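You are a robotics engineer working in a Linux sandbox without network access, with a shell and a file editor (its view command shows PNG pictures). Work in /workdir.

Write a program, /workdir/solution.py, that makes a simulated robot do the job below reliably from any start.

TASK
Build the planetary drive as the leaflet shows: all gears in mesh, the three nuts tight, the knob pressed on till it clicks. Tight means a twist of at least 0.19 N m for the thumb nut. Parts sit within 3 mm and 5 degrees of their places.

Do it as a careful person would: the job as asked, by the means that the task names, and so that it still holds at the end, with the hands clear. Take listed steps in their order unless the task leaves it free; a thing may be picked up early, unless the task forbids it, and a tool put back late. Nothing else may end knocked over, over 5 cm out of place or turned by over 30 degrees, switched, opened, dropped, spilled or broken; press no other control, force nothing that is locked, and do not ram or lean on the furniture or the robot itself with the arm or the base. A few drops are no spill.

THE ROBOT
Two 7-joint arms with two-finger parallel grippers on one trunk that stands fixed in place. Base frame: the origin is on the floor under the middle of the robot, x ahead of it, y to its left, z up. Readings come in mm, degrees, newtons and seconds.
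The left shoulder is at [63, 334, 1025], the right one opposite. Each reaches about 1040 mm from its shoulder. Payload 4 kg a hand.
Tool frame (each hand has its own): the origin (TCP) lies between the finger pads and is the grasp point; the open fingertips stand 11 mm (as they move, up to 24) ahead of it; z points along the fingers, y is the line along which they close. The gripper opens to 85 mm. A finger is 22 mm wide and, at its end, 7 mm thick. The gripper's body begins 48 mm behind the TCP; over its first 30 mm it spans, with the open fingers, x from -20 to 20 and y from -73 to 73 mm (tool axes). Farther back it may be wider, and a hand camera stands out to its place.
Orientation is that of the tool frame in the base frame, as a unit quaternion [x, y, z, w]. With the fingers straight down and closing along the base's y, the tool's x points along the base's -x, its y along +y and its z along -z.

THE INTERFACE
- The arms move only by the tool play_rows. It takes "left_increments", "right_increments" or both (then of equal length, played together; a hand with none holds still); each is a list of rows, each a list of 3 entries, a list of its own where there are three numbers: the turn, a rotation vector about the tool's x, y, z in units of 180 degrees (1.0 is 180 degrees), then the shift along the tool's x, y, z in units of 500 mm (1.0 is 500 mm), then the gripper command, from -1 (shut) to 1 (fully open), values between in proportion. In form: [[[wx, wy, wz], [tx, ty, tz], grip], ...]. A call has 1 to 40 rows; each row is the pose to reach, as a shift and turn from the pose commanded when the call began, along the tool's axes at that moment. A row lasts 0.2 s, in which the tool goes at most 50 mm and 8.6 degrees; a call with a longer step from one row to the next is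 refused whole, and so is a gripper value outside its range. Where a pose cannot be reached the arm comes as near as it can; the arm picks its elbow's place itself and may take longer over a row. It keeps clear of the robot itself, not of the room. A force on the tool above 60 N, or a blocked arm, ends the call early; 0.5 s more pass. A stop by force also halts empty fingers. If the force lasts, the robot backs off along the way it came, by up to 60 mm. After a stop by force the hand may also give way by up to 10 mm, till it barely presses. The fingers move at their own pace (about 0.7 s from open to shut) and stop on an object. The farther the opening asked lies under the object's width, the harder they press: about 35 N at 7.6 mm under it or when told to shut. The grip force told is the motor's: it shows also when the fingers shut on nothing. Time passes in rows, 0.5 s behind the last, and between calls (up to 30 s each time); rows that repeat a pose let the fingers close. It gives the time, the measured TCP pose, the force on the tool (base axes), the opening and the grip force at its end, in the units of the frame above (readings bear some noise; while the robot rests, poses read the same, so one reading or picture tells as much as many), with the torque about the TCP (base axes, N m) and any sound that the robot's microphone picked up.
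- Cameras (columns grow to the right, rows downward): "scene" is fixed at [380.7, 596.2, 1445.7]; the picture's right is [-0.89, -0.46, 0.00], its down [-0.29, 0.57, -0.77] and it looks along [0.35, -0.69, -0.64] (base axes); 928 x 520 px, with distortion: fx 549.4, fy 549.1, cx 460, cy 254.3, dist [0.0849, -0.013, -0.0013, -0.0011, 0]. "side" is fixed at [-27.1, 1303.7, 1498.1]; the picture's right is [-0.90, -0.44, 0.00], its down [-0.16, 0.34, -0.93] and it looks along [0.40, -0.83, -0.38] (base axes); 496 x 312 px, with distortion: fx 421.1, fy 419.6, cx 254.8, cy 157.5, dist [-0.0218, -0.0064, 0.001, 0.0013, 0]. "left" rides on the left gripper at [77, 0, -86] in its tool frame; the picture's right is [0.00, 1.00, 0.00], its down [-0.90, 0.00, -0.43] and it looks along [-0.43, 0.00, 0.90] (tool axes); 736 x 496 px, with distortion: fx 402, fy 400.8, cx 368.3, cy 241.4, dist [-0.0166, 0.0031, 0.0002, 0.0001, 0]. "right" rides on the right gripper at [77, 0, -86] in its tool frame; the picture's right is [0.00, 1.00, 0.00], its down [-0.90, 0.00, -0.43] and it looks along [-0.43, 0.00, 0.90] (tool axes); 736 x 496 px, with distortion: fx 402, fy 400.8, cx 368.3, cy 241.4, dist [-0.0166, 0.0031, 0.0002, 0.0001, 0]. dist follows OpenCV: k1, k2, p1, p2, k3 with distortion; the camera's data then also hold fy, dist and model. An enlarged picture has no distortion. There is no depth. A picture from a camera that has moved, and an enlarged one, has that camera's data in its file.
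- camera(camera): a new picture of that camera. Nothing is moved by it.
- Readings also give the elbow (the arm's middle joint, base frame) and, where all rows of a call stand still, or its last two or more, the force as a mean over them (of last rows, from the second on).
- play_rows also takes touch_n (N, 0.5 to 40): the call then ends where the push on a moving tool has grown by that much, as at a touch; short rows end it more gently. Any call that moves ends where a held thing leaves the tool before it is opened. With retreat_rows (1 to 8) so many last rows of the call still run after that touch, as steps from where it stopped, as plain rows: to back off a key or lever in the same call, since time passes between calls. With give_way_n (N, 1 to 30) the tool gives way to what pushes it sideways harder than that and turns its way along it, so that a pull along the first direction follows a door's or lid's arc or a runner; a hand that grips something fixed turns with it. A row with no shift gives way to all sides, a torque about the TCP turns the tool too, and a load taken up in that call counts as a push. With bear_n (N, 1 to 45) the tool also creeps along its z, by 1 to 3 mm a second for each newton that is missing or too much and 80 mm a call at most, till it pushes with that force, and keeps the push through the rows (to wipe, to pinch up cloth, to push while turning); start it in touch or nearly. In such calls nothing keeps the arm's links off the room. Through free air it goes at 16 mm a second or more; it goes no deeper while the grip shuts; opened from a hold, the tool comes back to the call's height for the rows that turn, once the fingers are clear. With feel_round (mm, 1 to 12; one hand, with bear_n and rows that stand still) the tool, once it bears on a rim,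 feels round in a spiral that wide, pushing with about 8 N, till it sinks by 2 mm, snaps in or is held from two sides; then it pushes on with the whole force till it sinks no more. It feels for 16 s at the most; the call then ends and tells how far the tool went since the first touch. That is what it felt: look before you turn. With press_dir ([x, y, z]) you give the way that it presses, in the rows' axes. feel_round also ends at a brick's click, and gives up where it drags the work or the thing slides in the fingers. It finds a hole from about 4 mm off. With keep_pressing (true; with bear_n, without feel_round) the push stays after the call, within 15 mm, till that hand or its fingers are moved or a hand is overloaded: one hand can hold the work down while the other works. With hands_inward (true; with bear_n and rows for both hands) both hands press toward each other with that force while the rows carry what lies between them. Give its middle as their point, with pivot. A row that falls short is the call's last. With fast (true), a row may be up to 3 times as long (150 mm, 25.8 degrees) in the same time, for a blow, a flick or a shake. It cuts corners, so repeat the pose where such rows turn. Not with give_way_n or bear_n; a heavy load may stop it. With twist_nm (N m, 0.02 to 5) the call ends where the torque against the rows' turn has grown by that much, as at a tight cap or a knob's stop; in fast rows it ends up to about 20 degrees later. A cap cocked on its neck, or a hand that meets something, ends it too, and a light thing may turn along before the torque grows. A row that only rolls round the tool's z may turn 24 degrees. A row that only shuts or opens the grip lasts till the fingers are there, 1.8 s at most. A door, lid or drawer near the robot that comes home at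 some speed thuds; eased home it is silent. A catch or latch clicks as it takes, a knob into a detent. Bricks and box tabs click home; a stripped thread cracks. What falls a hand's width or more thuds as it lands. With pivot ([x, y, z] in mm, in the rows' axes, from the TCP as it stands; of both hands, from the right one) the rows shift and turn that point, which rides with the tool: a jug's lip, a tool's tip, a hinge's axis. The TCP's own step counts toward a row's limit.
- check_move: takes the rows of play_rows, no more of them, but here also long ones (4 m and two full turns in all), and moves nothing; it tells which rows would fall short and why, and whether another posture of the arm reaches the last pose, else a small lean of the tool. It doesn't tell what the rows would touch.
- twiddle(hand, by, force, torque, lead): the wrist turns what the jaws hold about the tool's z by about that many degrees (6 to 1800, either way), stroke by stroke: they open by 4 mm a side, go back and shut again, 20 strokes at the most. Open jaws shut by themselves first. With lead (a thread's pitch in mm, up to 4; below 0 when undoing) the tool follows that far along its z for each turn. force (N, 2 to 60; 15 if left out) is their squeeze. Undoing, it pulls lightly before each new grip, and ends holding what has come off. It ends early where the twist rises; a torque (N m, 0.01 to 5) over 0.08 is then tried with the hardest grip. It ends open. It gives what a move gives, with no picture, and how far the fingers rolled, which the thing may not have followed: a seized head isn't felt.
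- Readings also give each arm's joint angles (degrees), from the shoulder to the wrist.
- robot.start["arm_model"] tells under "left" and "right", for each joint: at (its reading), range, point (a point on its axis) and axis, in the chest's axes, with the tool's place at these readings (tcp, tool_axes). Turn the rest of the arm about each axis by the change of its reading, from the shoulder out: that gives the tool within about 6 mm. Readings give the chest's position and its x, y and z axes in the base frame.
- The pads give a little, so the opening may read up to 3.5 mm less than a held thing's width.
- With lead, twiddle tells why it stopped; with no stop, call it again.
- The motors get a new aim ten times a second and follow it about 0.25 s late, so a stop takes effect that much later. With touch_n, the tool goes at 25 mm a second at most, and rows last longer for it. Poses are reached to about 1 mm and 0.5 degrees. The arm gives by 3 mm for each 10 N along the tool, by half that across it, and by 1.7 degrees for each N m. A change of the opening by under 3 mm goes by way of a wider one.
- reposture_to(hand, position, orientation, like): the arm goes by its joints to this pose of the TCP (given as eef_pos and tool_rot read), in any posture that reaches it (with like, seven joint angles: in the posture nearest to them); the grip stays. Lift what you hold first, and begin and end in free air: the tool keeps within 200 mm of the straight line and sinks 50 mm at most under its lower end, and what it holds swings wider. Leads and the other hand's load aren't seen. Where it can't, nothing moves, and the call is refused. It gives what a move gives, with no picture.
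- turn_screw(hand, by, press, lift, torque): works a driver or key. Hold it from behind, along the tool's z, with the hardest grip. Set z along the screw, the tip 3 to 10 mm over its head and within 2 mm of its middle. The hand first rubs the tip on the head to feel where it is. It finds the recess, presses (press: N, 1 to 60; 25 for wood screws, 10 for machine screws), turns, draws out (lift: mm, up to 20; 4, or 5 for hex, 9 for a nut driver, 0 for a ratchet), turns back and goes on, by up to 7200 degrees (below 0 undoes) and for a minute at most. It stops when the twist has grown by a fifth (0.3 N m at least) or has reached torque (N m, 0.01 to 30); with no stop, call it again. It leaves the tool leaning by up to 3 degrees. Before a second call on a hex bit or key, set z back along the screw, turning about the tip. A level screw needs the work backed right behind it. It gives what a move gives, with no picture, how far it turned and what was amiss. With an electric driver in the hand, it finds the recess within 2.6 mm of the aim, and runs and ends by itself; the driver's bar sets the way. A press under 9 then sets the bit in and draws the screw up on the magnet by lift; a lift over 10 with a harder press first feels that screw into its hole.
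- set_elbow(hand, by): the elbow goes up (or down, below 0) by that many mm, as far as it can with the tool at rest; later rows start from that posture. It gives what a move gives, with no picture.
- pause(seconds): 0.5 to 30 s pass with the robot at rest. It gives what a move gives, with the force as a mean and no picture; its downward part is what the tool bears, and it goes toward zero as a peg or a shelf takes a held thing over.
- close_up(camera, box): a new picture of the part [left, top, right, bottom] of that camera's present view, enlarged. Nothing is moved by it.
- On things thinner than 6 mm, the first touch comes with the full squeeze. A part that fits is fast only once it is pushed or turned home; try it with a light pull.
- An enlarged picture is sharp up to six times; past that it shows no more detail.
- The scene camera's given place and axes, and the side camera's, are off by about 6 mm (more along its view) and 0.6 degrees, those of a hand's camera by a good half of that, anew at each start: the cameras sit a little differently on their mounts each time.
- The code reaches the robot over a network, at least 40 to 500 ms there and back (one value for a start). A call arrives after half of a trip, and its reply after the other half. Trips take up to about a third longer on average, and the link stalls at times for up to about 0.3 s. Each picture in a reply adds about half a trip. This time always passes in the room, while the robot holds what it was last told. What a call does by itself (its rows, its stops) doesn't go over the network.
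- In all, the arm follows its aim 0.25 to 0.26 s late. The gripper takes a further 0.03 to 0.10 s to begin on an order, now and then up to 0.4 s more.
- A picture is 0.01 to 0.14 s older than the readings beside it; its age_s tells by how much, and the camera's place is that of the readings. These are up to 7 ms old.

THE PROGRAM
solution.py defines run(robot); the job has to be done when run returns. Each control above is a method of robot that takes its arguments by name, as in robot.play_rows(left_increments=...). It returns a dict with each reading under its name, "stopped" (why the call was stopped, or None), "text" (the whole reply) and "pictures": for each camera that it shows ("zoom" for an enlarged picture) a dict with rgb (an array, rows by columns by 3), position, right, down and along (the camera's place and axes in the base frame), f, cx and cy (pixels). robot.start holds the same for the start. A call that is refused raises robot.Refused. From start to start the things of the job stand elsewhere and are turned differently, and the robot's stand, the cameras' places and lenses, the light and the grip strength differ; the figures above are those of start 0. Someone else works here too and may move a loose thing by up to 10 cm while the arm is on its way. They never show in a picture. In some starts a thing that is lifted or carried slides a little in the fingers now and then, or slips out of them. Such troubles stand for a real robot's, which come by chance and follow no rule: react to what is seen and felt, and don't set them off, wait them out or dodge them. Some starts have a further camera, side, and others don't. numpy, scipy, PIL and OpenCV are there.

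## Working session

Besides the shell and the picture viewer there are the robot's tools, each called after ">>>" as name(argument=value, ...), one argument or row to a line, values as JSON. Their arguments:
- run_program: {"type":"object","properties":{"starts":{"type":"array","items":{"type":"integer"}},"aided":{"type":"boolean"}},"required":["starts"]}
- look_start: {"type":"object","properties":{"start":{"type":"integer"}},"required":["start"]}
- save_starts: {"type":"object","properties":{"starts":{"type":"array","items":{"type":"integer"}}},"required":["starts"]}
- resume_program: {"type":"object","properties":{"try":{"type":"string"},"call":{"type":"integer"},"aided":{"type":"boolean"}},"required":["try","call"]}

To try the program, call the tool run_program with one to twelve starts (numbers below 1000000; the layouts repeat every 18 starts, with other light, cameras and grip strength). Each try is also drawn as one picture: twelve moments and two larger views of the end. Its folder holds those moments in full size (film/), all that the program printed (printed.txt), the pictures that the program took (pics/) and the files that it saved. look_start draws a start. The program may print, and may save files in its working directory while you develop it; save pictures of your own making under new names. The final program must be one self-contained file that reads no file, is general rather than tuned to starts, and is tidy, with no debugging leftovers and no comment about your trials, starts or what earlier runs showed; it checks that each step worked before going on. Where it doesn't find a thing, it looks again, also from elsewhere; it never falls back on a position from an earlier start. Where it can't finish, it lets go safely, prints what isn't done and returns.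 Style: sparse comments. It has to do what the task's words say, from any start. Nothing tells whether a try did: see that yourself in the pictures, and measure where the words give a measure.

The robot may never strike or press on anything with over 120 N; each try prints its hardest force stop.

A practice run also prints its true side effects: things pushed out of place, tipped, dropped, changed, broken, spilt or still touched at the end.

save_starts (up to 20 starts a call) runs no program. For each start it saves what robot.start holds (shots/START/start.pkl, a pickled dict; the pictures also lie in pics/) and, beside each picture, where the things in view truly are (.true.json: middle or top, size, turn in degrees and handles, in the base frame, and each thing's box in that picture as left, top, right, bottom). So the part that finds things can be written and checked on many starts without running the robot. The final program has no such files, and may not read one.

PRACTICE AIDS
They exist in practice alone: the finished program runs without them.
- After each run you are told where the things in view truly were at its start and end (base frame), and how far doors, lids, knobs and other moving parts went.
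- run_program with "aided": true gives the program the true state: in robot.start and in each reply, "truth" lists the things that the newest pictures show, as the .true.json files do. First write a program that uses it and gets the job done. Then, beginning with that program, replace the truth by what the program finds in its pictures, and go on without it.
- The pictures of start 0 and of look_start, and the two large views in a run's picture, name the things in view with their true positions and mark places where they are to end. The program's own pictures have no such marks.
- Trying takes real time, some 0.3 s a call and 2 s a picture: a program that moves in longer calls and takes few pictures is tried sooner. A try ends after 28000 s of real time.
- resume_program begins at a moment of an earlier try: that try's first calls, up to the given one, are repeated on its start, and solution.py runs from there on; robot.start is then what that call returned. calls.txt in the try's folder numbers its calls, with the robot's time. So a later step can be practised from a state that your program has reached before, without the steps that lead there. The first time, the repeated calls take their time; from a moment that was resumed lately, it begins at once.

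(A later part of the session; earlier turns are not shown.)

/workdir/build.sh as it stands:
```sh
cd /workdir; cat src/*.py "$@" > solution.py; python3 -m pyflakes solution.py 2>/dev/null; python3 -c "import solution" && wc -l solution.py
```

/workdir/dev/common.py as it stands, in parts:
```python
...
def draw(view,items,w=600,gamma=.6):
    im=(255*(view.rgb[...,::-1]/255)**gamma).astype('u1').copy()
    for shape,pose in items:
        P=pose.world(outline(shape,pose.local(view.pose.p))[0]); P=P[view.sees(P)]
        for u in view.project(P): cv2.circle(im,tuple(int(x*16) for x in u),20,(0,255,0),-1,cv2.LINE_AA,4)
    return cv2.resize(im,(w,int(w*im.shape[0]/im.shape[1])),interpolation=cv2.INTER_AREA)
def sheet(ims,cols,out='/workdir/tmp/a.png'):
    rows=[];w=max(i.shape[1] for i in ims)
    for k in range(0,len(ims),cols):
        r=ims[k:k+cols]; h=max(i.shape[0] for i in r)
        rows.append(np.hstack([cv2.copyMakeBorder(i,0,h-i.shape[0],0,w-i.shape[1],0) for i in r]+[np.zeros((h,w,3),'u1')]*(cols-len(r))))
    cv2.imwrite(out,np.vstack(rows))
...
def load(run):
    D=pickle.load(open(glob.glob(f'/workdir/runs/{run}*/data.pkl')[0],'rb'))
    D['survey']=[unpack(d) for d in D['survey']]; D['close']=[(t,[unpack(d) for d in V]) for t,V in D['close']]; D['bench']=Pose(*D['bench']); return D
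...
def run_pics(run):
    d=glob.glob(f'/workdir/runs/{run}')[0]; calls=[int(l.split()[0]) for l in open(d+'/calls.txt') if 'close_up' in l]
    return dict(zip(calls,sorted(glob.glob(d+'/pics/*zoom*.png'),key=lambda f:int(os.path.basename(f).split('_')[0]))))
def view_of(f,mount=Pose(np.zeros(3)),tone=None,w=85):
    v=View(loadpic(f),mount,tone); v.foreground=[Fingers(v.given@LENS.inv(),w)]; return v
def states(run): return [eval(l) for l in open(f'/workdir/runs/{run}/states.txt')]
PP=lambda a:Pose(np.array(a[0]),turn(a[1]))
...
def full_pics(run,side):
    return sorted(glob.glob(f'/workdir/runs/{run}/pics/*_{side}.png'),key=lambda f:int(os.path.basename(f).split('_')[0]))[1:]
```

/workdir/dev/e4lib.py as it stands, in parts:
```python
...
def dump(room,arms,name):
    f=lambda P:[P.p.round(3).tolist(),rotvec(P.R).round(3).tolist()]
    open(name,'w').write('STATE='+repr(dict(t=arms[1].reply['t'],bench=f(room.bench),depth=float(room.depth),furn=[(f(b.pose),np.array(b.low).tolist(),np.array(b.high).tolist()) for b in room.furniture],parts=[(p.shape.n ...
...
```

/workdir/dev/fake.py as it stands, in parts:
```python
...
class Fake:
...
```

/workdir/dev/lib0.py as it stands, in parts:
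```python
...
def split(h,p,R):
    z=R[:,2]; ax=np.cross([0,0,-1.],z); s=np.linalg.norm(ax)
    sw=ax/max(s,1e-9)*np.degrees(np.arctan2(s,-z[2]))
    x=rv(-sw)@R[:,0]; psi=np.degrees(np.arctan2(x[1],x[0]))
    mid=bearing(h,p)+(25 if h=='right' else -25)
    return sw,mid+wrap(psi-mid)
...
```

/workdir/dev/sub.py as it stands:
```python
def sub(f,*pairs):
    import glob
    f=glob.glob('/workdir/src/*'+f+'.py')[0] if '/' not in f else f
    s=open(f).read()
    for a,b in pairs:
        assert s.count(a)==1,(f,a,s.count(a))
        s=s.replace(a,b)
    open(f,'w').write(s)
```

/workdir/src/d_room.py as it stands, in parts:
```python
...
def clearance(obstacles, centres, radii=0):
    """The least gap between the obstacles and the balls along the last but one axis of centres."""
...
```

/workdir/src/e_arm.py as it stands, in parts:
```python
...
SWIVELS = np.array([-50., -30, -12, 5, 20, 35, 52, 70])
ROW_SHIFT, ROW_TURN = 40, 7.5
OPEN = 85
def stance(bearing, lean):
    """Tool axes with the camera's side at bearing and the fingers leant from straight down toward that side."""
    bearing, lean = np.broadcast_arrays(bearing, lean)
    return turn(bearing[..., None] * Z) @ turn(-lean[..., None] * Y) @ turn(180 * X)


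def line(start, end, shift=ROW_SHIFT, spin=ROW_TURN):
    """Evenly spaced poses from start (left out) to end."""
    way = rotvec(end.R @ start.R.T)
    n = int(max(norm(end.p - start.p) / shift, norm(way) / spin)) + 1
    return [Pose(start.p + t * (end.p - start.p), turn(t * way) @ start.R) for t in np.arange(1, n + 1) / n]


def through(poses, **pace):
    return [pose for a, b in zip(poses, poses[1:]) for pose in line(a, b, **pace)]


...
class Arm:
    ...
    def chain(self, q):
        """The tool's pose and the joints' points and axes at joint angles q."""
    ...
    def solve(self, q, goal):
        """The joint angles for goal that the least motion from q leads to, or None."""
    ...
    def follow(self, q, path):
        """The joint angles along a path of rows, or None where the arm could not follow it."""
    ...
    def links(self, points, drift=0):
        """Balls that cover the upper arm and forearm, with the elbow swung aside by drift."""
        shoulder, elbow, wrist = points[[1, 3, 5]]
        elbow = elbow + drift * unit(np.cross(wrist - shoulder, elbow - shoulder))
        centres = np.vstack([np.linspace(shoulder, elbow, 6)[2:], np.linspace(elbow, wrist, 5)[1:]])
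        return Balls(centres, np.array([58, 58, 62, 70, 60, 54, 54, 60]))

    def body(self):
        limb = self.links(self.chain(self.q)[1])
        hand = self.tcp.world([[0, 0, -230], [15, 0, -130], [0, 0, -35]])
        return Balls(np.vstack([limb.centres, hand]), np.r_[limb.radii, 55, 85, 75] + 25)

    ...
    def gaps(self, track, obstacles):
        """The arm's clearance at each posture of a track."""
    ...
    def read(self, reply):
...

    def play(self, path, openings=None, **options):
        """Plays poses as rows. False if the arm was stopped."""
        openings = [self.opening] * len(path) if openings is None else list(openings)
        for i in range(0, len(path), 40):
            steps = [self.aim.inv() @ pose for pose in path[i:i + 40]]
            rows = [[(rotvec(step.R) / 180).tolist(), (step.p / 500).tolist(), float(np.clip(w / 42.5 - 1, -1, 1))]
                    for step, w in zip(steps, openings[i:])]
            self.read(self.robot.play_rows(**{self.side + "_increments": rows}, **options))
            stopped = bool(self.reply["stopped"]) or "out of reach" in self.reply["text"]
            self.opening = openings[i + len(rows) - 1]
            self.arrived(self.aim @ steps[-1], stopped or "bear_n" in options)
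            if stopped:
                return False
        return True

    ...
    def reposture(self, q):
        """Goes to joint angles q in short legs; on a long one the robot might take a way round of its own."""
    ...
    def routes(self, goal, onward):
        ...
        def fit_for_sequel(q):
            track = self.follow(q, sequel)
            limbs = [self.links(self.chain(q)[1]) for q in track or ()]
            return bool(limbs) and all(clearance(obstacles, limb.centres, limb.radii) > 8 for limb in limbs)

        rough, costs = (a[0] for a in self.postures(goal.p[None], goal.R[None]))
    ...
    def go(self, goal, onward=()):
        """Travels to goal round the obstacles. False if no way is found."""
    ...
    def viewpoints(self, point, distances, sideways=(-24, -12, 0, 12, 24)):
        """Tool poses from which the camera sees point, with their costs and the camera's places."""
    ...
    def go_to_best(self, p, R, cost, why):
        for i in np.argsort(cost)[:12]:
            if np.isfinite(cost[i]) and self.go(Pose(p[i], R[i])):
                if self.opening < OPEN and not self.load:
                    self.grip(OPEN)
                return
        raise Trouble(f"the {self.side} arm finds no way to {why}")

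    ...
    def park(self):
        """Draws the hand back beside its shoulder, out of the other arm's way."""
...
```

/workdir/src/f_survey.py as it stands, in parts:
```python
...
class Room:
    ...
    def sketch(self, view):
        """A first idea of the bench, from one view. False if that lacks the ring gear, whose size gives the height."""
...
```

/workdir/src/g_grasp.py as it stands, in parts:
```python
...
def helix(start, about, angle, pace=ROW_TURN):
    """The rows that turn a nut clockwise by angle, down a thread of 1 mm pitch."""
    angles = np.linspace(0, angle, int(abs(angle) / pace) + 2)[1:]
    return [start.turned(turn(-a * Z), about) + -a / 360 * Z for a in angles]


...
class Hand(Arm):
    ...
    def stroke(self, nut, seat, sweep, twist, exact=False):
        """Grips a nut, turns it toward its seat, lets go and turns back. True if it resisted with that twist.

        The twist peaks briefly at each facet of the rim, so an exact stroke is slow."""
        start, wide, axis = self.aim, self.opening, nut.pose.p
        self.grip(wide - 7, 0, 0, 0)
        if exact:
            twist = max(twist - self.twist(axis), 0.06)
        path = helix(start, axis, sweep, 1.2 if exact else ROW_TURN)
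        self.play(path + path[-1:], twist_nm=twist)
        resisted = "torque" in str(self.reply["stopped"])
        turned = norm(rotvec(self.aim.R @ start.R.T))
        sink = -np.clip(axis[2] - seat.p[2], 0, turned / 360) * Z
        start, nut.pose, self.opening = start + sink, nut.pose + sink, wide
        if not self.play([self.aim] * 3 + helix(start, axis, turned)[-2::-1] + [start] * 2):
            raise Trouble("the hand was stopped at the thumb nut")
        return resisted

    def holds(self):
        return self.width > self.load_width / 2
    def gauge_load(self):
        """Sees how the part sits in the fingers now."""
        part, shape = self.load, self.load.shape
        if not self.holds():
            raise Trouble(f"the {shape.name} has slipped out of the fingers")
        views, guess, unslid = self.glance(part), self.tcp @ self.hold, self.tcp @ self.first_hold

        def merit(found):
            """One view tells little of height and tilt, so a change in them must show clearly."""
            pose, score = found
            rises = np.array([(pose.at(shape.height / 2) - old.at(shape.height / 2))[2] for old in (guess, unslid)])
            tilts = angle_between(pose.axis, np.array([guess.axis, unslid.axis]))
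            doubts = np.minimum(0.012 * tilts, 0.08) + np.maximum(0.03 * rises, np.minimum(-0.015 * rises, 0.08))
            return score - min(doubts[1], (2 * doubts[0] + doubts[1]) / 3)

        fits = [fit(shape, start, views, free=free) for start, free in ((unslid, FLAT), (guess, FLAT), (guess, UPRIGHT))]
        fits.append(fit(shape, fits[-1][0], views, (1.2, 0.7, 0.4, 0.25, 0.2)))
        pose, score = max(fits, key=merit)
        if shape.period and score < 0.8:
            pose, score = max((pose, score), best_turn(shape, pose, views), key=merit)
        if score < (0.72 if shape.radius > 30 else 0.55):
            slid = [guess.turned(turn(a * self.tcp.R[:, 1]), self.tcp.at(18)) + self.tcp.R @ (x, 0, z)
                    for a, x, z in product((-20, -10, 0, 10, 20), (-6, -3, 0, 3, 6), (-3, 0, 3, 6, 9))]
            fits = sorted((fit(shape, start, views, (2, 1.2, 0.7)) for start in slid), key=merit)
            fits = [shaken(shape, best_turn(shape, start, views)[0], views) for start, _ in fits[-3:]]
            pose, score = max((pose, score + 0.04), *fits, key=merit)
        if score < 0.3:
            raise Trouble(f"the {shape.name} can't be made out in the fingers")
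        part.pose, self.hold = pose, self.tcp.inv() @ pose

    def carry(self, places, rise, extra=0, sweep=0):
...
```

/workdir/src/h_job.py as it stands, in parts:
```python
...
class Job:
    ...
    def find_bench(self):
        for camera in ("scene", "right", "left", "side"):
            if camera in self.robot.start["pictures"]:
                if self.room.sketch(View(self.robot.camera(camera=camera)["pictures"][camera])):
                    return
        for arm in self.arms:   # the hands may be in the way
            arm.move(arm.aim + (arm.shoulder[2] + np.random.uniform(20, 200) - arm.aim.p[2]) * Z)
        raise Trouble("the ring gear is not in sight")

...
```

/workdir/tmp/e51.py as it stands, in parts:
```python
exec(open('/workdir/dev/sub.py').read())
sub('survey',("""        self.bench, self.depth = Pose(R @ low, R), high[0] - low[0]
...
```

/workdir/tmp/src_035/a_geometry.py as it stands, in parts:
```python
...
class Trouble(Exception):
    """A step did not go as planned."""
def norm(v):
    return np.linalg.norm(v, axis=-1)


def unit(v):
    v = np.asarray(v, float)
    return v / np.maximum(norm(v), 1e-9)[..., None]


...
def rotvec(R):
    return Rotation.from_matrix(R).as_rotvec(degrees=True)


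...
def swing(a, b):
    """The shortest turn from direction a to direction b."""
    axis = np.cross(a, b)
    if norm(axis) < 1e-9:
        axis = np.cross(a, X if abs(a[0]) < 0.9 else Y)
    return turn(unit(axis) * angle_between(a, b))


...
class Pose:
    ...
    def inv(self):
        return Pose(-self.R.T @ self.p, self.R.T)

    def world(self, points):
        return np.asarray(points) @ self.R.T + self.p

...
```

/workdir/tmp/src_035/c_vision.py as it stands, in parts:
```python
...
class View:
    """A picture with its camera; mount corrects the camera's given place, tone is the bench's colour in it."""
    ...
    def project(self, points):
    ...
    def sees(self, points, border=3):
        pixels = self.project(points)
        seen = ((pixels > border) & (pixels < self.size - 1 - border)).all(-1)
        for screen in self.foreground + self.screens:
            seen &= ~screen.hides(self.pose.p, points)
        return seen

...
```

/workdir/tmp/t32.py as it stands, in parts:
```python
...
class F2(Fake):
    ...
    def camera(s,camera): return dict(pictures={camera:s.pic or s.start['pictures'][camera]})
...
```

```bash
cd /workdir && grep -B7 -A4 OOR runs/041_start103/trace.txt | cut -c1-200; grep -c OOR runs/041*/trace.txt; grep -h -E "REPOSTURE|PRESS|Traceback" runs/041*/trace.txt; grep -h "elbow" runs/041*/trace.txt | awk '{print}' | python3 -c "
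import sys,re,numpy as np
for l in sys.stdin:
    e=np.array(re.findall(r'\[(.*?)\]',l)[0].split(),float)
    if np.linalg.norm(e)>90: print(l.strip()[:170])"
```

```text
183 c98   reach right brass bush lean 32 world 32 cost 2.8 glance 0.8 ()
186 c100      {'touch_n': 5}  [ 723.3 -488.   780.9] [ 0.4  0.3 -0.2] 13.7
188 c101   inland 206 [ 0.  0. 38.] [ 0.  0. 38.]
189 c103   load [-0.06 -0.06 -0.04] [ 5.8  -0.   -9.26] [0.84, 0.84] 0.84 13.7
192 c105   stayed True 0.71
192 c106   load [0.01 0.01 0.  ] [ 2.21  0.01 -3.53] [0.85, 0.85] 0.85 13.7
194 c108   load [-0.01 -0.01 -0.01] [ 3.14  0.01 -4.99] [0.85, 0.86] 0.86 13.7
195 c109   * play_rows None None OOR
195 c109 !! move the right arm was stopped: out of reach
195 c109 recover
200 c111      {'touch_n': 5}  [ 759.9 -106.1  872.3] [ 0.3 -0.2  0.1] 13.7
201 c112   * play_rows None None OOR
209 c116      {'touch_n': 2.5} STOP [611.7  65.5 779.7] [ 0.4  0.4 -0.2] 13.7
212 c118   set down True
212 c118 STEP 0 brass bush
224 c124   inspect left [ 0.28 -1.01  0.45] -0.11 0.72 0.72
--
242 c133      {'touch_n': 5}  [611.6  59.6 777.7] [-0.4  0.5 -1. ] 24.5
242 c133   reach left brass bush lean 24 world 24 cost 1.5 glance 0.93 ()
246 c135      {'touch_n': 5}  [611.5  59.2 788.2] [ 1.3 -0.1 -0.8] 13.7
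247 c136   inland 98 [0. 0. 0.] [22.  0. 38.]
249 c138   load [-0.41  0.15 -0.18] [  5.93   0.01 -13.56] [0.92, 0.92] 0.92 13.7
252 c140   stayed True 0.9
252 c141   load [ 0. -0. -0.] [-12.94   0.18  29.31] [0.92, 0.92] 0.92 13.7
254 c142   * play_rows None None OOR
254 c142 !! move the left arm was stopped: out of reach
254 c142 recover
259 c144      {'touch_n': 5}  [ 761.1 -109.3  871.7] [ 0.7 -0.2 -0.4] 13.7
261 c145   * play_rows None None OOR
269 c149      {'touch_n': 2.5} STOP [612.   59.5 778.4] [-1.2 -0.2  0.2] 13.7
272 c151   set down True
272 c151 STEP 0 brass bush
278 c156   inspect left [ 0.09 -0.35  0.21] -0.09 0.7 0.7
runs/041_start101/trace.txt:0
runs/041_start103/trace.txt:4
runs/041_start105/trace.txt:0
runs/041_start108/trace.txt:1
runs/041_start110/trace.txt:0
runs/041_start112/trace.txt:0
runs/041_start114/trace.txt:0
runs/041_start116/trace.txt:1
2028 c913   * PRESS  of base, trunk or arm so far: 35 N
28 c13    elbow left 16 [ -1. 150. -28.] [-21.  54. -35.  81. -35.  26.  89.] [  5.  49.  14.  82. -79.  50. 111.]
58 c28    elbow left 18 [ -7. 102. -17.] [-20.  52. -26.  80. -44.  31.  94.] [ -2.  48.   7.  80. -74.  47. 108.]
```

```bash
cd /workdir && grep -A40 DROP runs/041_start103/trace.txt | cut -c1-250 | head -24; echo; grep -A22 "DROP sun" runs/041_start116/trace.txt | cut -c1-200
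```

```text
500 c288   * DROP planet gear [166. 164.  51.] [352. 596. 109.]
504 c290 !! offer the planet gear can't be brought to its place as it is held
504 c290 recover
513 c298 spot []
513 c298 STEP 3 planet gear
523 c303   inspect right [-0.19  0.24  0.02] 0.01 0.72 0.72
528 c307   locate planet gear 2 [583.24  -7.24 746.02] tilt 12 0.54
536 c312      {'touch_n': 5}  [579.8  -8.6 771.3] [ 0.2 -0.9 -0.6] 60.2
536 c312   reach right planet gear lean 16 world 27 cost 0.94 glance 0.83 ()
539 c314      {'touch_n': 5}  [579.2  -8.2 780.4] [-0.8  0.3 -0.3] 49.5
540 c315   inland 64 [0. 0. 0.] [56.  0. 38.]
543 c317   load [ 0.44  0.25 -0.3 ] [ 0.72 -1.18  0.22] [0.68, 0.68] 0.86 49.5
545 c319   stayed True 0
545 c320   load [0.04 0.   0.01] [ 0.01  0.   -0.03] [0.65, 0.69] 0.83 49.5
548 c322   load [-0.01 -0.   -0.  ] [ 0.    0.   -0.01] [0.69, 0.72] 0.85 49.5
549 c323   offer [ 768.2  -111.29  824.78]
553 c324      {'touch_n': 4} STOP [ 768.8 -111.7  825. ] [-0.4  0.6  0.6] 49.5
554 c325      {'touch_n': 5}  [ 768.5 -111.5  825. ] [ 0.6 -0.2  3. ] 49.5
554 c325   inserted True [ 0.39 -0.21  1.  ]
562 c332   inspect right [0.06 0.15 0.09] 0.15 0.73 0.63
562 c332   seated [-0.21  0.12  0.24] -0.24 0.69
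562 c332 STEP 4 planet gear
577 c340   inspect left [ 0.21 -0.32  0.36] 0.03 0.63 0.6
583 c344   locate planet gear 2 [796.17 284.75 740.98] tilt 0 0.62

638 c347   * DROP sun gear [-19. -24.  64.] [196. 395. 122.]
643 c351   stayed True 0.62
643 c351 !! gauge_load the sun gear has slipped out of the fingers
643 c351 recover
656 c360 spot []
656 c360 spot base [('gear', 708, -115, 3.6)]
656 c360 STEP 6 sun gear
661 c364   inspect right [-0.06  0.34 -0.16] -0.05 0.77 0.59
667 c368   locate sun gear 2 [ 708.35 -101.71  822.78] tilt 110 0.31
674 c370   locate sun gear 3 [ 708.11 -117.28  811.03] tilt 32 0.33
686 c376 spot []
686 c376 !! carry_out no sun gear lies where one seemed to
686 c376 recover
690 c377 STEP 6 sun gear
690 c377 survey
732 c407 spot [('gear', 692, 89, 2.5), ('over', 759, -380, 2.7), ('knob', 616, -81, 2.5), ('knob', 712, 489, 3.0), (' nut', 606, -179, 2.5), (' nut', 558, -307, 2.5), (' nut', 724, -501, 2.6), (' nut'
732 c407 spot base [('gear', 708, -113, 3.6)]
743 c412   inspect right [-0.04 -0.15  0.17] 0.02 0.76 0.53
750 c416   locate sun gear 2 [ 708.15 -113.28  809.66] tilt 16 0.29
757 c418   locate sun gear 3 [ 708.97 -104.48  822.27] tilt 116 0.25
771 c424 spot []
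771 c424 !! carry_out no sun gear lies where one seemed to
771 c424 recover
```

```bash
cd /workdir && grep -l PRESS runs/041*/trace.txt; grep -h -B14 -A8 PRESS runs/041*/trace.txt | cut -c1-200; for s in 108 116; do grep -B4 -A1 OOR runs/041_start$s/trace.txt | cut -c1-170; done; sed -n '/^def fit/,/^def solve_mount/p' src/c_vision.py; grep -n "^FREE\|UPRIGHT =" src/*.py
```

```text
runs/041_start110/trace.txt
1945 c892   reach right thumb nut lean 40 world 40 cost 3.28 glance 0.82 (120,)
1951 c894      {'twist_nm': 0.16}  [ 708.7 -100.6  851.6] [2.2 0.9 1. ] 24.4 [-0.11, 0.1, 0.03] 33.2 -48
1956 c895   stroke False 120 0.16  5.42
1963 c897      {'twist_nm': 0.16}  [ 708.6 -100.4  851.6] [-2.5  2.3 -0.3] 24.2 [0.08, 0.13, -0.03] 32.8 -48
1968 c898   stroke False 120 0.16  5.08
1974 c900      {'twist_nm': 0.16}  [ 708.5 -100.3  851.2] [2.6 1.7 0.9] 24.4 [-0.09, 0.14, -0.01] 32.4 -49
1979 c901   stroke False 120 0.16  4.75
1986 c903      {'twist_nm': 0.16}  [ 708.8 -100.7  851.1] [0.7 0.6 0. ] 23.9 [0.1, 0.07, -0.03] 32.7 -49
1991 c904   stroke False 120 0.16  4.42
1997 c906      {'twist_nm': 0.16}  [ 708.4 -100.2  851. ] [0.6 0.7 2.4] 24.3 [0.05, 0.05, -0.02] 32.7 -48
2002 c907   stroke False 120 0.16  4.08
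2009 c909      {'twist_nm': 0.16}  [ 708.6 -100.6  849.9] [2.2 2.8 0.2] 24.0 [-0.02, 0.12, 0.02] 32.5 -48
2015 c910   stroke False 120 0.16  3.75
2023 c912      {'twist_nm': 0.16}  [ 708.7 -100.3  849.9] [-2.6  0.4 -0.6] 23.9 [0.07, 0.04, 0.0] 32.8 -48
2028 c913   * PRESS  of base, trunk or arm so far: 35 N
stops so far: 1
stopped 
2028 c913   * play_rows None stopped in row 19 (right hand): the arm was blocked (upper arm on something outside); the commanded pose is no 
2028 c913 !! stroke the hand was stopped at the thumb nut
2028 c913 recover
2033 c915 STEP 11 thumb nut
2042 c920   inspect right [-0.02  0.42  0.15] -0.01 0.67 0.69
2060 c930      {'touch_n': 5}  [ 711.8 -113.5  850.3] [-0.6 -0.6  0.8] 33.3
1383 c690      {'twist_nm': np.float64(0.30047263804715324)}  [761.3 -98.9 846. ] [7.  0.3 0.9] 24.9 [-0.04, -0.16, 0.06] 27.0 39
1387 c691   stroke False 45 0.27 [-0.03] 0.0
1394 c697      {'twist_nm': np.float64(0.19673099384981402)} STOP [761.7 -99.  846.6] [1.3 0.1 0.3] 25.3 [-0.03, -0.08, -0.02] 26.7 84
1396 c698   stroke True 45 0.24 [0.04] 0.0
1399 c699   * play_rows None None OOR
1407 c705   inspect right [-0.09 -0.6  -0.13] -0.3 0.84 0.8
409 c223   load [0.01 0.   0.01] [ 2.57  0.05 -9.08] [0.92, 0.92] 0.92 14.1
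411 c224   offer [ 712.5  -147.21  829.  ]
416 c225      {'touch_n': 4}  [ 712.2 -147.4  828.4] [-0.4  0.8  3.4] 14.1
416 c225   inserted True [-0.22 -0.17  0.08]
421 c227   * play_rows None None OOR
428 c233   inspect right [ 0.29  0.04 -0.24] -0.03 0.71 0.71
def fit(shape, pose, views, reaches=(2, 1.2, 0.7, 0.4, 0.25, 0.2), free=FREE):
    """Moves pose till the shape's edges lie on those of the views. Gives it and the share of edges found."""
    free, score = list(free), 0
    for reach in reaches:
        found = [match_edges(shape, pose, view, reach) for view in views]
        points, normals, ways, strength = map(np.concatenate, zip(*found))
        if len(points) < 20:
            return pose, 0
        middle = pose.at(shape.height / 2)
        J = np.c_[normals, np.cross(points - middle, normals) / shape.radius][:, free]
        slack = max(0.5 * reach, 0.7 / max(view.scale(middle) for view in views))
        step = np.zeros(6)
        step[free] = robust_step(J, ways, strength, slack, 0.05)
        pose = pose.turned(turn(np.degrees(step[3:] / shape.radius)), middle) + step[:3]
        score = np.mean(strength * np.exp(-0.5 * ((ways - J @ step[free]) / (2 * slack)) ** 2))
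    return pose, score


def miss(a, rays_a, b, rays_b):
    """By what angle (radians) rays from eyes a and b pass each other."""
    normal = np.cross(rays_a, rays_b)
    square = np.maximum(np.sum(normal ** 2, -1), 1e-9)
    far_a, far_b = (np.sum(np.cross(b - a, rays) * normal, -1) / square for rays in (rays_b, rays_a))
    return normal @ (b - a) / np.sqrt(square) / np.maximum(np.hypot(far_a, far_b), 100)


def solve_mount(views):
src/c_vision.py:130:FREE, UPRIGHT, FLAT, SHIFT = (0, 1, 2, 3, 4, 5), (0, 1, 2, 5), (0, 1, 5), (0, 1)
```

```bash
cd /workdir && cat > tmp/t35.py <<'EOF'
exec(open('/workdir/dev/common.py').read())
T={}
for d in sorted(glob.glob('/workdir/runs/0[34]*_start*/states.txt')):
    S=eval(open(d).readline()); T[int(d.split('start')[1].split('/')[0])%18]=PP(S['bench'])
print({k:(*T[k].p[:2].round().astype(int).tolist(),round(T[k].yaw)) for k in sorted(T)})
EOF
python3 tmp/t35.py; sed -n '/c88[0-9] /,/c892 /p' runs/041_start110/trace.txt | cut -c1-200; grep -A12 "c920 " runs/041_start110/trace.txt | cut -c1-150; ls runs/041_start110/film; sed -n 880,893p runs/041_start110/calls.txt
```

```text
{0: (519, -528, 0), 1: (518, -527, 0), 2: (519, -477, 0), 3: (518, -528, 0), 4: (706, 99, 45), 5: (516, -527, 0), 6: (519, -479, 0), 7: (518, -481, 0), 8: (518, -529, 0), 9: (518, -628, 0), 10: (739, -6, 45), 11: (517, -581, 0), 12: (519, -479, 0), 13: (518, -528, 0), 14: (518, -528, 0), 15: (517, -476, 0), 16: (517, -529, 0), 17: (520, -528, 0)}
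1921 c880   inspect right [ 0.31 -0.51 -0.09] 0.0 0.63 0.71
1921 c880   seated [-0.03 -0.02  5.75] 0.0 0.65
1945 c892      {'touch_n': 5}  [ 711.1 -113.4  852. ] [ 0.6 -0.2  0.5] 33.2
2042 c920   inspect right [-0.02  0.42  0.15] -0.01 0.67 0.69
2060 c930      {'touch_n': 5}  [ 711.8 -113.5  850.3] [-0.6 -0.6  0.8] 33.3
2060 c930   reach right thumb nut lean 40 world 40 cost 3.58 glance 0.83 (120,)
2066 c932      {'twist_nm': 0.16}  [ 708.8 -101.1  850.3] [ 2.9 -1.5  0.2] 24.5 [-0.22, 0.12, -0.01] 33.4 -49
2072 c933   stroke False 120 0.16  2.91
2079 c935      {'twist_nm': 0.16}  [ 708.9 -101.   848.8] [ 0.1 -2.1 -0.6] 24.3 [-0.02, 0.03, -0.07] 33.4 -48
2084 c936   stroke False 120 0.16  2.58
2090 c938      {'twist_nm': 0.16}  [ 708.9 -100.9  849.2] [ 3.8  0.5 -0.1] 24.5 [0.01, 0.05, -0.01] 32.9 -48
2095 c939   stroke False 120 0.16  2.25
2102 c941      {'twist_nm': 0.16}  [ 708.7 -101.1  848.7] [3.7 1.1 0. ] 24.5 [-0.05, -0.03, 0.05] 33.3 -48
2107 c942   stroke False 120 0.16  1.91
2114 c944      {'twist_nm': 0.16}  [ 708.5 -101.1  848. ] [ 0.9  1.2 -2.5] 24.1 [0.04, 0.06, 0.04] 33.1 -47
2120 c945   stroke False 120 0.16  1.58
00_0s.png
01_46s.png
02_134s.png
03_220s.png
04_350s.png
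05_668s.png
06_830s.png
07_1135s.png
08_1402s.png
09_1727s.png
10_2363s.png
11_2558s.png
880 1920.9 s close_up
881 1924.3 s play_rows
882 1925.9 s play_rows
883 1927.1 s pause
884 1930.2 s reposture_to
885 1931.5 s pause
886 1934.8 s reposture_to
887 1936.1 s pause
888 1939.2 s reposture_to
889 1940.4 s play_rows
890 1940.7 s close_up
891 1942.6 s play_rows
892 1944.6 s play_rows
893 1946.6 s play_rows
```

```bash
cd /workdir && cat > tmp/e52.py <<'EOF'
exec(open('/workdir/dev/sub.py').read())
sub('job',("""                if self.room.sketch(View(self.robot.camera(camera=camera)["pictures"][camera])):
                    return
""","""                found = self.room.sketch(View(self.robot.camera(camera=camera)["pictures"][camera]))
                if found and all(arm.gaps([arm.q], self.room.fixtures)[0] > -120 for arm in self.arms):
                    return
        self.room.bench = None
"""),("""        raise Trouble("the ring gear is not in sight")""","""        raise Trouble("the bench with the ring gear is not in plain sight")"""))
sub('grasp',("""        part.pose, self.hold = pose, self.tcp.inv() @ pose
""","""        part.pose = pose if shape.period else Pose(pose.p, swing(guess.axis, pose.axis) @ guess.R)
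        self.hold = self.tcp.inv() @ part.pose
"""))
EOF
python3 tmp/e52.py; grep -n "period" src/b_shapes.py | head; cat > dev/elbow.py <<'EOF'

def run(robot):
    np.set_printoptions(precision=0,suppress=True,linewidth=200)
    j=Job(robot); j.find_bench(); l,a=j.arms; l.park()
    for p,lean,b0,sweep in (((714,-106,826),40,72,120),((776,-75,826),40,60,120),((718,-36,826),24,160,150)):
        p=np.array(p,float)+70*Z; R=stance(b0,lean); start=Pose(p-25*R[:,2],R)
        if not a.go(start,helix(start,p,sweep)): print('no way'); continue
        E=lambda q:a.chain(q)[1][3]
        tr=a.follow(a.q,helix(start,p,sweep)); print('start',a.q,E(a.q),'forecast',[int(E(q)[1]) for q in tr[::4]],tr[-1])
        start=a.aim; out=[]
        for k in range(7):
            path=helix(start,p,sweep); a.play(path+path[-1:],twist_nm=.5); out.append(int(E(a.q)[1])); q1=a.q
            a.play([a.aim]+path[-2::-1]+[start]*2); out.append(int(E(a.q)[1]))
            if out[-1]<-440 or out[-2]<-440: break
        print(out,q1,a.q)
        t=a.tcp; r=robot.set_elbow(hand='right',by=-20); a.read(r); print(E(a.q),a.tcp.p-t.p,r['text'][-150:])
EOF
sh build.sh dev/elbow.py
```

```text
26:    def period(self):
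78:        off = r * np.radians(abs(wrap(heading(points), shape.period)))
106:        out = toward(np.arange(shape.teeth) * shape.period)
2106 solution.py
```

>>> run_program(
  starts=[9],
  aided=true,
)

```text
start 9: the program ran to its end; ended at 105 s after 29 calls; force stops 0; side effects: none; picture: runs/043_start9/film.png
truly, at the start (base frame, mm): drive base middle [660.0, -206.0, 783.0], turned 16.0 degrees; brass bush middle [837.0, -354.0, 746.0], turned -97.0 degrees; planet gear middle [956.0, 71.0, 747.0], turned 65.0 degrees; brass bush middle [562.0, -521.0, 748.0], turned -58.0 degrees; planet gear middle [552.0, 61.0, 747.0], turned 47.0 degrees; brass bush middle [721.0, -605.0, 748.0], turned -20.0 degrees; planet gear middle [581.0, -30.0, 752.0], turned 58.0 degrees; sun gear middle [661.0, -347.0, 770.0], turned -107.0 degrees; ring gear middle [735.0, -12.0, 755.0], turned -90.0 degrees; gear cover middle [742.0, -510.0, 756.0], turned -90.0 degrees; thumb nut middle [618.0, -453.0, 755.0], turned -60.0 degrees; thumb nut middle [548.0, -338.0, 747.0], turned -96.0 degrees; thumb nut middle [733.0, -365.0, 755.0], turned -179.0 degrees; hand knob middle [521.0, -198.0, 750.0], turned -149.0 degrees; sun gear board middle [707.0, -455.0, 744.0], turned -90.0 degrees; ring gear board middle [707.0, 35.0, 744.0], turned -90.0 degrees
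truly, at the end (base frame, mm): drive base middle [660.0, -206.0, 783.0], turned 16.0 degrees; planet gear middle [956.0, 71.0, 747.0], turned 65.0 degrees; brass bush middle [562.0, -521.0, 748.0], turned -58.0 degrees; planet gear middle [552.0, 61.0, 747.0], turned 47.0 degrees; brass bush middle [721.0, -605.0, 748.0], turned -20.0 degrees; planet gear middle [581.0, -30.0, 752.0], turned 58.0 degrees; sun gear middle [661.0, -347.0, 770.0], turned -107.0 degrees; ring gear middle [735.0, -12.0, 755.0], turned -90.0 degrees; gear cover middle [742.0, -510.0, 756.0], turned -90.0 degrees; thumb nut middle [618.0, -453.0, 755.0], turned -60.0 degrees; thumb nut middle [548.0, -338.0, 747.0], turned -96.0 degrees; thumb nut middle [733.0, -365.0, 755.0], turned -179.0 degrees; hand knob middle [521.0, -198.0, 750.0], turned -149.0 degrees; ring gear board middle [707.0, 35.0, 744.0], turned -90.0 degrees; leaflet middle [948.0, -228.0, 873.0], turned -91.0 degrees; knurled nut middle [636.0, 450.0, 830.0], turned -90.0 degrees
start [ 13.  49.  22.  72. -63.  65. 103.] [ 373. -264. 1298.] forecast [-263, -223, -148, -1, 34] [ 63.  76.  88.  58. -45.  72. -56.]
[32, -359, 27, -382, 21, -405, 19, -405, 17, -396, 19, -406, 17, -401] [ 62.  71.  78.  57. -33.  69. -62.] [-12.  52. -28.  71. -21.  47.  81.]
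[ 384. -429. 1275.] [-0.  0. -0.] 2, 45.6, 73.3]
right_elbow: [384.6, -431.3, 1275.2]
chest position: [0.2, 0.0, 1024.7]
chest axes: [[1.0, 0.0, 0.0], [0.0, 1.0, 0.0], [0.0, 0.0, 1.0]]
no way
no way
```

```bash
cd /workdir; cat > dev/elbow.py <<'EOF'

def run(robot):
    import pickle
    np.set_printoptions(precision=0,suppress=True,linewidth=200)
    j=Job(robot); j.find_bench(); l,a=j.arms; l.park(); j.room.furniture=[]; D=[]
    E=lambda q:a.chain(q)[1][3]
    def sw(q):
        P=a.chain(q)[1]; along=unit(P[5]-a.shoulder); up=unit(Z-along*along[2]); e=P[3]-a.shoulder
        return int(np.degrees(np.arctan2(e@np.cross(up,along),e@up)))
    for p,lean,b0,sweep,modes in (((714,-106,826),40,72,120,({},dict(twist_nm=1),dict(pace=3.5))),((714,-106,826),40,30,90,({},)),((700,-36,826),24,70,150,({},))):
        p=np.array(p,float)+70*Z; R=stance(b0,lean); start=Pose(p-25*R[:,2],R)
        if not a.go(start,helix(start,p,sweep)): print('no way'); continue
        q0=a.q
        for mode in modes:
            if abs(a.q-q0).max()>3: a.reposture(q0)
            s=a.aim; out=[(int(E(a.q)[1]),sw(a.q))]; mode=dict(mode); pace=mode.pop('pace',7.5)
            for k in range(3):
                path=helix(s,p,sweep); back=helix(s,p,sweep,pace)[-2::-1]
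                for rows,o in((path+path[-1:],dict(twist_nm=.5)),(back+[s]*2,mode)):
                    tr=a.follow(a.q,rows); q=a.q; a.play(rows,**o); out.append((int(E(a.q)[1]),sw(a.q),tr and sw(tr[-1]))); D.append((q,a.q))
            print(b0,mode,pace,out,a.q)
    pickle.dump(D,open('elbow.pkl','wb'))
EOF
sh build.sh dev/elbow.py
```

```text
2112 solution.py
```

>>> run_program(
  starts=[9],
  aided=true,
)

```text
start 9: the program ran to its end; ended at 165 s after 43 calls; force stops 0; side effects: none; picture: runs/044_start9/film.png
truly, at the start (base frame, mm): drive base middle [660.0, -206.0, 783.0], turned 16.0 degrees; brass bush middle [837.0, -354.0, 746.0], turned -97.0 degrees; planet gear middle [956.0, 71.0, 747.0], turned 65.0 degrees; brass bush middle [562.0, -521.0, 748.0], turned -58.0 degrees; planet gear middle [552.0, 61.0, 747.0], turned 47.0 degrees; brass bush middle [721.0, -605.0, 748.0], turned -20.0 degrees; planet gear middle [581.0, -30.0, 752.0], turned 58.0 degrees; sun gear middle [661.0, -347.0, 770.0], turned -107.0 degrees; ring gear middle [735.0, -12.0, 755.0], turned -90.0 degrees; gear cover middle [742.0, -510.0, 756.0], turned -90.0 degrees; thumb nut middle [618.0, -453.0, 755.0], turned -60.0 degrees; thumb nut middle [548.0, -338.0, 747.0], turned -96.0 degrees; thumb nut middle [733.0, -365.0, 755.0], turned -179.0 degrees; hand knob middle [521.0, -198.0, 750.0], turned -149.0 degrees; sun gear board middle [707.0, -455.0, 744.0], turned -90.0 degrees; ring gear board middle [707.0, 35.0, 744.0], turned -90.0 degrees
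truly, at the end (base frame, mm): drive base middle [660.0, -206.0, 783.0], turned 16.0 degrees; planet gear middle [956.0, 71.0, 747.0], turned 65.0 degrees; brass bush middle [562.0, -521.0, 748.0], turned -58.0 degrees; planet gear middle [552.0, 61.0, 747.0], turned 47.0 degrees; planet gear middle [581.0, -30.0, 752.0], turned 58.0 degrees; sun gear middle [661.0, -347.0, 770.0], turned -107.0 degrees; ring gear middle [735.0, -12.0, 755.0], turned -90.0 degrees; gear cover middle [742.0, -510.0, 756.0], turned -90.0 degrees; thumb nut middle [618.0, -453.0, 755.0], turned -60.0 degrees; thumb nut middle [548.0, -338.0, 747.0], turned -96.0 degrees; hand knob middle [521.0, -198.0, 750.0], turned -149.0 degrees; ring gear board middle [707.0, 35.0, 744.0], turned -90.0 degrees; leaflet middle [948.0, -228.0, 873.0], turned -91.0 degrees; knurled nut middle [636.0, 450.0, 830.0], turned -90.0 degrees; sun gear board middle [707.0, -455.0, 744.0], turned -90.0 degrees; shaft bracket middle [677.0, 450.0, 823.0], turned -90.0 degrees
72 {} 7.5 [(-265, 14), (31, 87, 81), (-356, -10, 30), (28, 80, 77), (-384, -17, 8), (22, 74, 74), (-407, -24, -12)] [-12.  52. -29.  70. -20.  48.  80.]
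72 {'twist_nm': 1} 7.5 [(-274, 12), (31, 86, 81), (-368, -13, 28), (24, 76, 76), (-407, -25, -7), (21, 72, 72), (-409, -25, -19)] [-13.  52. -30.  70. -19.  47.  80.]
72 {} 3.5 [(-273, 12), (30, 86, 81), (-206, 32, 29), (32, 90, 85), (-178, 41, 40), (33, 90, 89), (-185, 39, 40)] [ 26.  56.  51.  72. -83.  80. 108.]
30 {} 7.5 [(-92, 42), (3, 91, 91), (-270, 0, 35), (4, 84, 82), (-286, -3, 12), (0, 78, 80), (-292, -5, -2)] [ 10.  37.  -7.  96. -35.  10.  49.]
no way
```

```bash
cd /workdir && cat > tmp/t36.py <<'EOF'
exec(open('/workdir/dev/fake.py').read())
np.set_printoptions(precision=1)
j=Job(Fake(9)); a=j.arms[1]; D=pickle.load(open('/workdir/runs/044_start9/elbow.pkl','rb'))
def sw(q):
    P=a.chain(q)[1]; along=unit(P[5]-a.shoulder); up=unit(Z-along*along[2]); e=P[3]-a.shoulder
    return int(np.degrees(np.arctan2(e@np.cross(up,along),e@up)))
p=np.array([714,-106,896.])
for i,(q0,q1) in enumerate(D):
    sweep=120 if i<18 else 90; pace=3.5 if 12<=i<18 and i%2 else 7.5
    tr=np.array(a.follow(q0,helix(a.chain(q0)[0],p,sweep*(-1 if i%2 else 1),pace)))
    if i in(0,1,3,5,13,15,18,19,21,23): print(i,pace,sw(q0),sw(tr[-1]),sw(q1),abs(np.diff(tr,axis=0)).max(0))
EOF
python3 tmp/t36.py
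```

```text
0 7.5 14 81 87 [ 7.8  5.7  9.9  8.2  5.5  8.1 15.8]
1 7.5 87 30 -10 [ 5.2  5.2  6.6  8.2  5.6  7.7 15.9]
3 7.5 80 6 -17 [ 9.4  5.7 11.1  8.2  3.8  8.2 15.2]
5 7.5 74 -14 -24 [11.3  5.5 13.4  8.3  2.8  8.6 12.6]
13 3.5 86 29 32 [2.5 2.5 3.3 4.1 2.8 3.8 7.8]
15 3.5 90 40 41 [2.1 2.2 2.4 4.1 2.9 3.6 7.6]
18 7.5 42 91 91 [ 4.8  4.5  4.8 11.   6.6  8.4 15.8]
19 7.5 91 35 0 [ 4.9  5.   6.1 11.1  5.9  8.5 15.8]
21 7.5 84 12 -3 [ 8.5  5.6 10.5 10.8  4.3  8.9 15.4]
23 7.5 78 -1 -5 [11.1  5.5 13.  10.9  1.9  9.4 12.7]
```

```bash
cd /workdir && cat > tmp/e53.py <<'EOF'
exec(open('/workdir/dev/sub.py').read())
sub('arm',("ROW_SHIFT, ROW_TURN = 40, 7.5","ROW_SHIFT, ROW_TURN, ROW_JOINT_TURN = 40, 7.5, 7"),
('''def line(start, end, shift=ROW_SHIFT, spin=ROW_TURN):''','''def line(start, end, shift=ROW_SHIFT, spin=ROW_TURN, splits=0):'''),
("norm(way) / spin)) + 1","norm(way) / spin, splits)) + 1"),
('''    def body(self):
''','''    def elbow_room(self, q, obstacles):
        limb = self.links(self.chain(q)[1])
        return clearance(obstacles, limb.centres, limb.radii)

    def body(self):
'''),
('''            limbs = [self.links(self.chain(q)[1]) for q in track or ()]
            return bool(limbs) and all(clearance(obstacles, limb.centres, limb.radii) > 8 for limb in limbs)
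''','''            return bool(track) and all(self.elbow_room(q, obstacles) > 8 for q in track)
'''),
('''    def play(self, path, openings=None, **options):
        """Plays poses as rows. False if the arm was stopped."""
        openings = [self.opening] * len(path) if openings is None else list(openings)
''','''    def paced(self, path, openings):
        """Splits the rows in which a joint would turn fast, for there the robot swings the elbow its own way."""
        q = self.q
        for start, end, opening in zip([self.aim, *path], path, openings):
            after = self.solve(q, end)
            before, q = q, q if after is None else after
            for pose in line(start, end, splits=min(abs(q - before).max() / ROW_JOINT_TURN, 4)):
                yield pose, opening

    def play(self, path, openings=None, **options):
        """Plays poses as rows. False if the arm was stopped."""
        path, openings = zip(*self.paced(path, openings or [self.opening] * len(path)))
'''))
sub('grasp',('''            raise Trouble("the hand was stopped at the thumb nut")
''','''            raise Trouble("the hand was stopped at the thumb nut")
        if self.elbow_room(self.q, self.room.fixtures) < 0:
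            raise Trouble("the elbow has strayed toward the wall")
'''))
EOF
python3 tmp/e53.py; cat > dev/elbow.py <<'EOF'

def run(robot):
    np.set_printoptions(precision=0,suppress=True,linewidth=200)
    j=Job(robot); j.find_bench(); l,a=j.arms; E=lambda a,q:a.chain(q)[1][3]; log=[]
    mv=Arm.move
    def move(a,*poses,**pace):
        tr=a.follow(a.q,through([a.tcp,*poses],shift=15,spin=5)); n=len(through([a.tcp,*poses],**pace)); mv(a,*poses,**pace)
        if tr and n>5: log.append((n,int(norm(E(a,a.q)-E(a,tr[-1])))))
    Arm.move=move
    l.park(); F=j.room.furniture; j.room.furniture=[]
    for p,lean,b0,sweep in (((714,-106,826),40,72,120),((714,-106,826),40,30,90)):
        p=np.array(p,float)+70*Z; R=stance(b0,lean); start=Pose(p-25*R[:,2],R)
        if not a.go(start,helix(start,p,sweep)): print('no way'); continue
        s=a.aim; out=[int(E(a,a.q)[1])]
        for k in range(6):
            path=helix(s,p,sweep)
            for rows,o in((path+path[-1:],dict(twist_nm=.5)),(path[-2::-1]+[s]*2,{})):
                a.play(rows,**o); out.append(int(E(a,a.q)[1]))
        print(b0,out,a.q)
    j.room.furniture=F; rng=np.random.default_rng(1)
    for b in (a,l):
        b.other.park()
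        for k in range(14):
            pt=j.room.bench.world([rng.uniform(60,300),rng.uniform(100,500)+300*(b is l),30])
            p,R,c,e=b.viewpoints(pt,(300,380)); b.go_to_best(p,R,c/2+4*np.exp(-(norm(rotvec(R@b.tcp.R.T))/60)**2),'view')
    print(log)
EOF
sh build.sh dev/elbow.py
```

```text
2130 solution.py
```

>>> run_program(
  starts=[9],
  aided=true,
)

```text
start 9: the program ran to its end; ended at 341 s after 72 calls; force stops 0; side effects: none; picture: runs/045_start9/film.png
truly, at the start (base frame, mm): drive base middle [660.0, -206.0, 783.0], turned 16.0 degrees; brass bush middle [837.0, -354.0, 746.0], turned -97.0 degrees; planet gear middle [956.0, 71.0, 747.0], turned 65.0 degrees; brass bush middle [562.0, -521.0, 748.0], turned -58.0 degrees; planet gear middle [552.0, 61.0, 747.0], turned 47.0 degrees; brass bush middle [721.0, -605.0, 748.0], turned -20.0 degrees; planet gear middle [581.0, -30.0, 752.0], turned 58.0 degrees; sun gear middle [661.0, -347.0, 770.0], turned -107.0 degrees; ring gear middle [735.0, -12.0, 755.0], turned -90.0 degrees; gear cover middle [742.0, -510.0, 756.0], turned -90.0 degrees; thumb nut middle [618.0, -453.0, 755.0], turned -60.0 degrees; thumb nut middle [548.0, -338.0, 747.0], turned -96.0 degrees; thumb nut middle [733.0, -365.0, 755.0], turned -179.0 degrees; hand knob middle [521.0, -198.0, 750.0], turned -149.0 degrees; sun gear board middle [707.0, -455.0, 744.0], turned -90.0 degrees; ring gear board middle [707.0, 35.0, 744.0], turned -90.0 degrees
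truly, at the end (base frame, mm): drive base middle [660.0, -206.0, 783.0], turned 16.0 degrees; brass bush middle [837.0, -354.0, 746.0], turned -97.0 degrees; planet gear middle [956.0, 71.0, 747.0], turned 65.0 degrees; brass bush middle [562.0, -521.0, 748.0], turned -58.0 degrees; planet gear middle [552.0, 61.0, 747.0], turned 47.0 degrees; brass bush middle [721.0, -605.0, 748.0], turned -20.0 degrees; planet gear middle [581.0, -30.0, 752.0], turned 58.0 degrees; sun gear middle [661.0, -347.0, 770.0], turned -107.0 degrees; ring gear middle [735.0, -12.0, 755.0], turned -90.0 degrees; gear cover middle [742.0, -510.0, 756.0], turned -90.0 degrees; thumb nut middle [618.0, -453.0, 755.0], turned -60.0 degrees; thumb nut middle [548.0, -338.0, 747.0], turned -96.0 degrees; thumb nut middle [733.0, -365.0, 755.0], turned -179.0 degrees; hand knob middle [521.0, -198.0, 750.0], turned -149.0 degrees; ring gear board middle [707.0, 35.0, 744.0], turned -90.0 degrees; sun gear board middle [707.0, -455.0, 744.0], turned -90.0 degrees
72 [-264, 27, -263, 28, -266, 27, -266, 27, -267, 26, -269, 27, -268] [ 12.  49.  20.  72. -62.  63. 102.]
30 [-205, 4, -202, 6, -196, 2, -200, 5, -195, 3, -203, 3, -198] [ 31.  38.  28.  97. -79.  28.  82.]
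[(6, 2), (16, 3), (17, 1), (14, 1), (17, 0), (16, 1), (15, 2), (18, 1), (14, 3), (17, 0), (18, 3), (17, 1), (15, 0), (16, 0), (19, 1), (19, 2), (15, 1), (14, 1), (19, 0), (16, 6), (14, 1), (15, 3), (14, 4), (16, 1), (13, 4), (17, 2), (17, 2), (16, 2)]
```

```bash
cd /workdir; sh build.sh; grep -A25 "DROP hand" runs/041_start108/trace.txt | cut -c1-140 | head -16; cat > tmp/t37.py <<'EOF'
exec(open('/workdir/dev/common.py').read())
ims=[]
P=run_pics('041_start116')
for c in (366,368,370):
    c=max(k for k in P if k<=c); ims.append(draw(view_of(P[c]),[],420))
P=run_pics('041_start108'); K=sorted(P)
for c in K[-2:]: ims.append(draw(view_of(P[c]),[],420))
pt=np.array([847,68,765.])
V=[view_of(f) for s in('left','right') for f in full_pics('041_start103',s)[-12:]]; V=[v for v in V if v.sees(pt,60)]; v=min(V,key=lambda v:norm(v.pose.p-pt)); u=v.project(pt).astype(int)
ims.append(cv2.resize(v.rgb[max(u[1]-90,0):u[1]+90,max(u[0]-120,0):u[0]+120,::-1],(420,315)))
sheet(ims,3)
EOF
python3 tmp/t37.py
```

```text
2104 solution.py
2069 c941   * DROP hand knob [-23.  92.  68.] [169. 515. 126.]
2071 c942   * play_rows thud None 
2073 c943 !! offer the hand knob can't be brought to its place as it is held
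2073 c943 recover
2085 c952 spot [('knob', 779, -32, 2.7)]
2085 c952 spot base []
2085 c952 STEP 12 hand knob
2096 c957   inspect right [-0.66 -0.56  0.3 ] 0.0 0.81 0.69
2101 c961   locate hand knob 2 [776.33 -31.64 740.5 ] tilt 0 0.72
2101 c961 rearrange
2101 c961 make_room
2101 c961 !! make_room the fingers have no room at the hand knob
2101 c961 recover
2111 c962 STEP 12 hand knob
2116 c966   inspect right [ 0.08  0.63 -0.02] -0.0 0.87 0.75
2122 c970   locate hand knob 2 [776.44 -31.6  740.25] tilt 1 0.71
```

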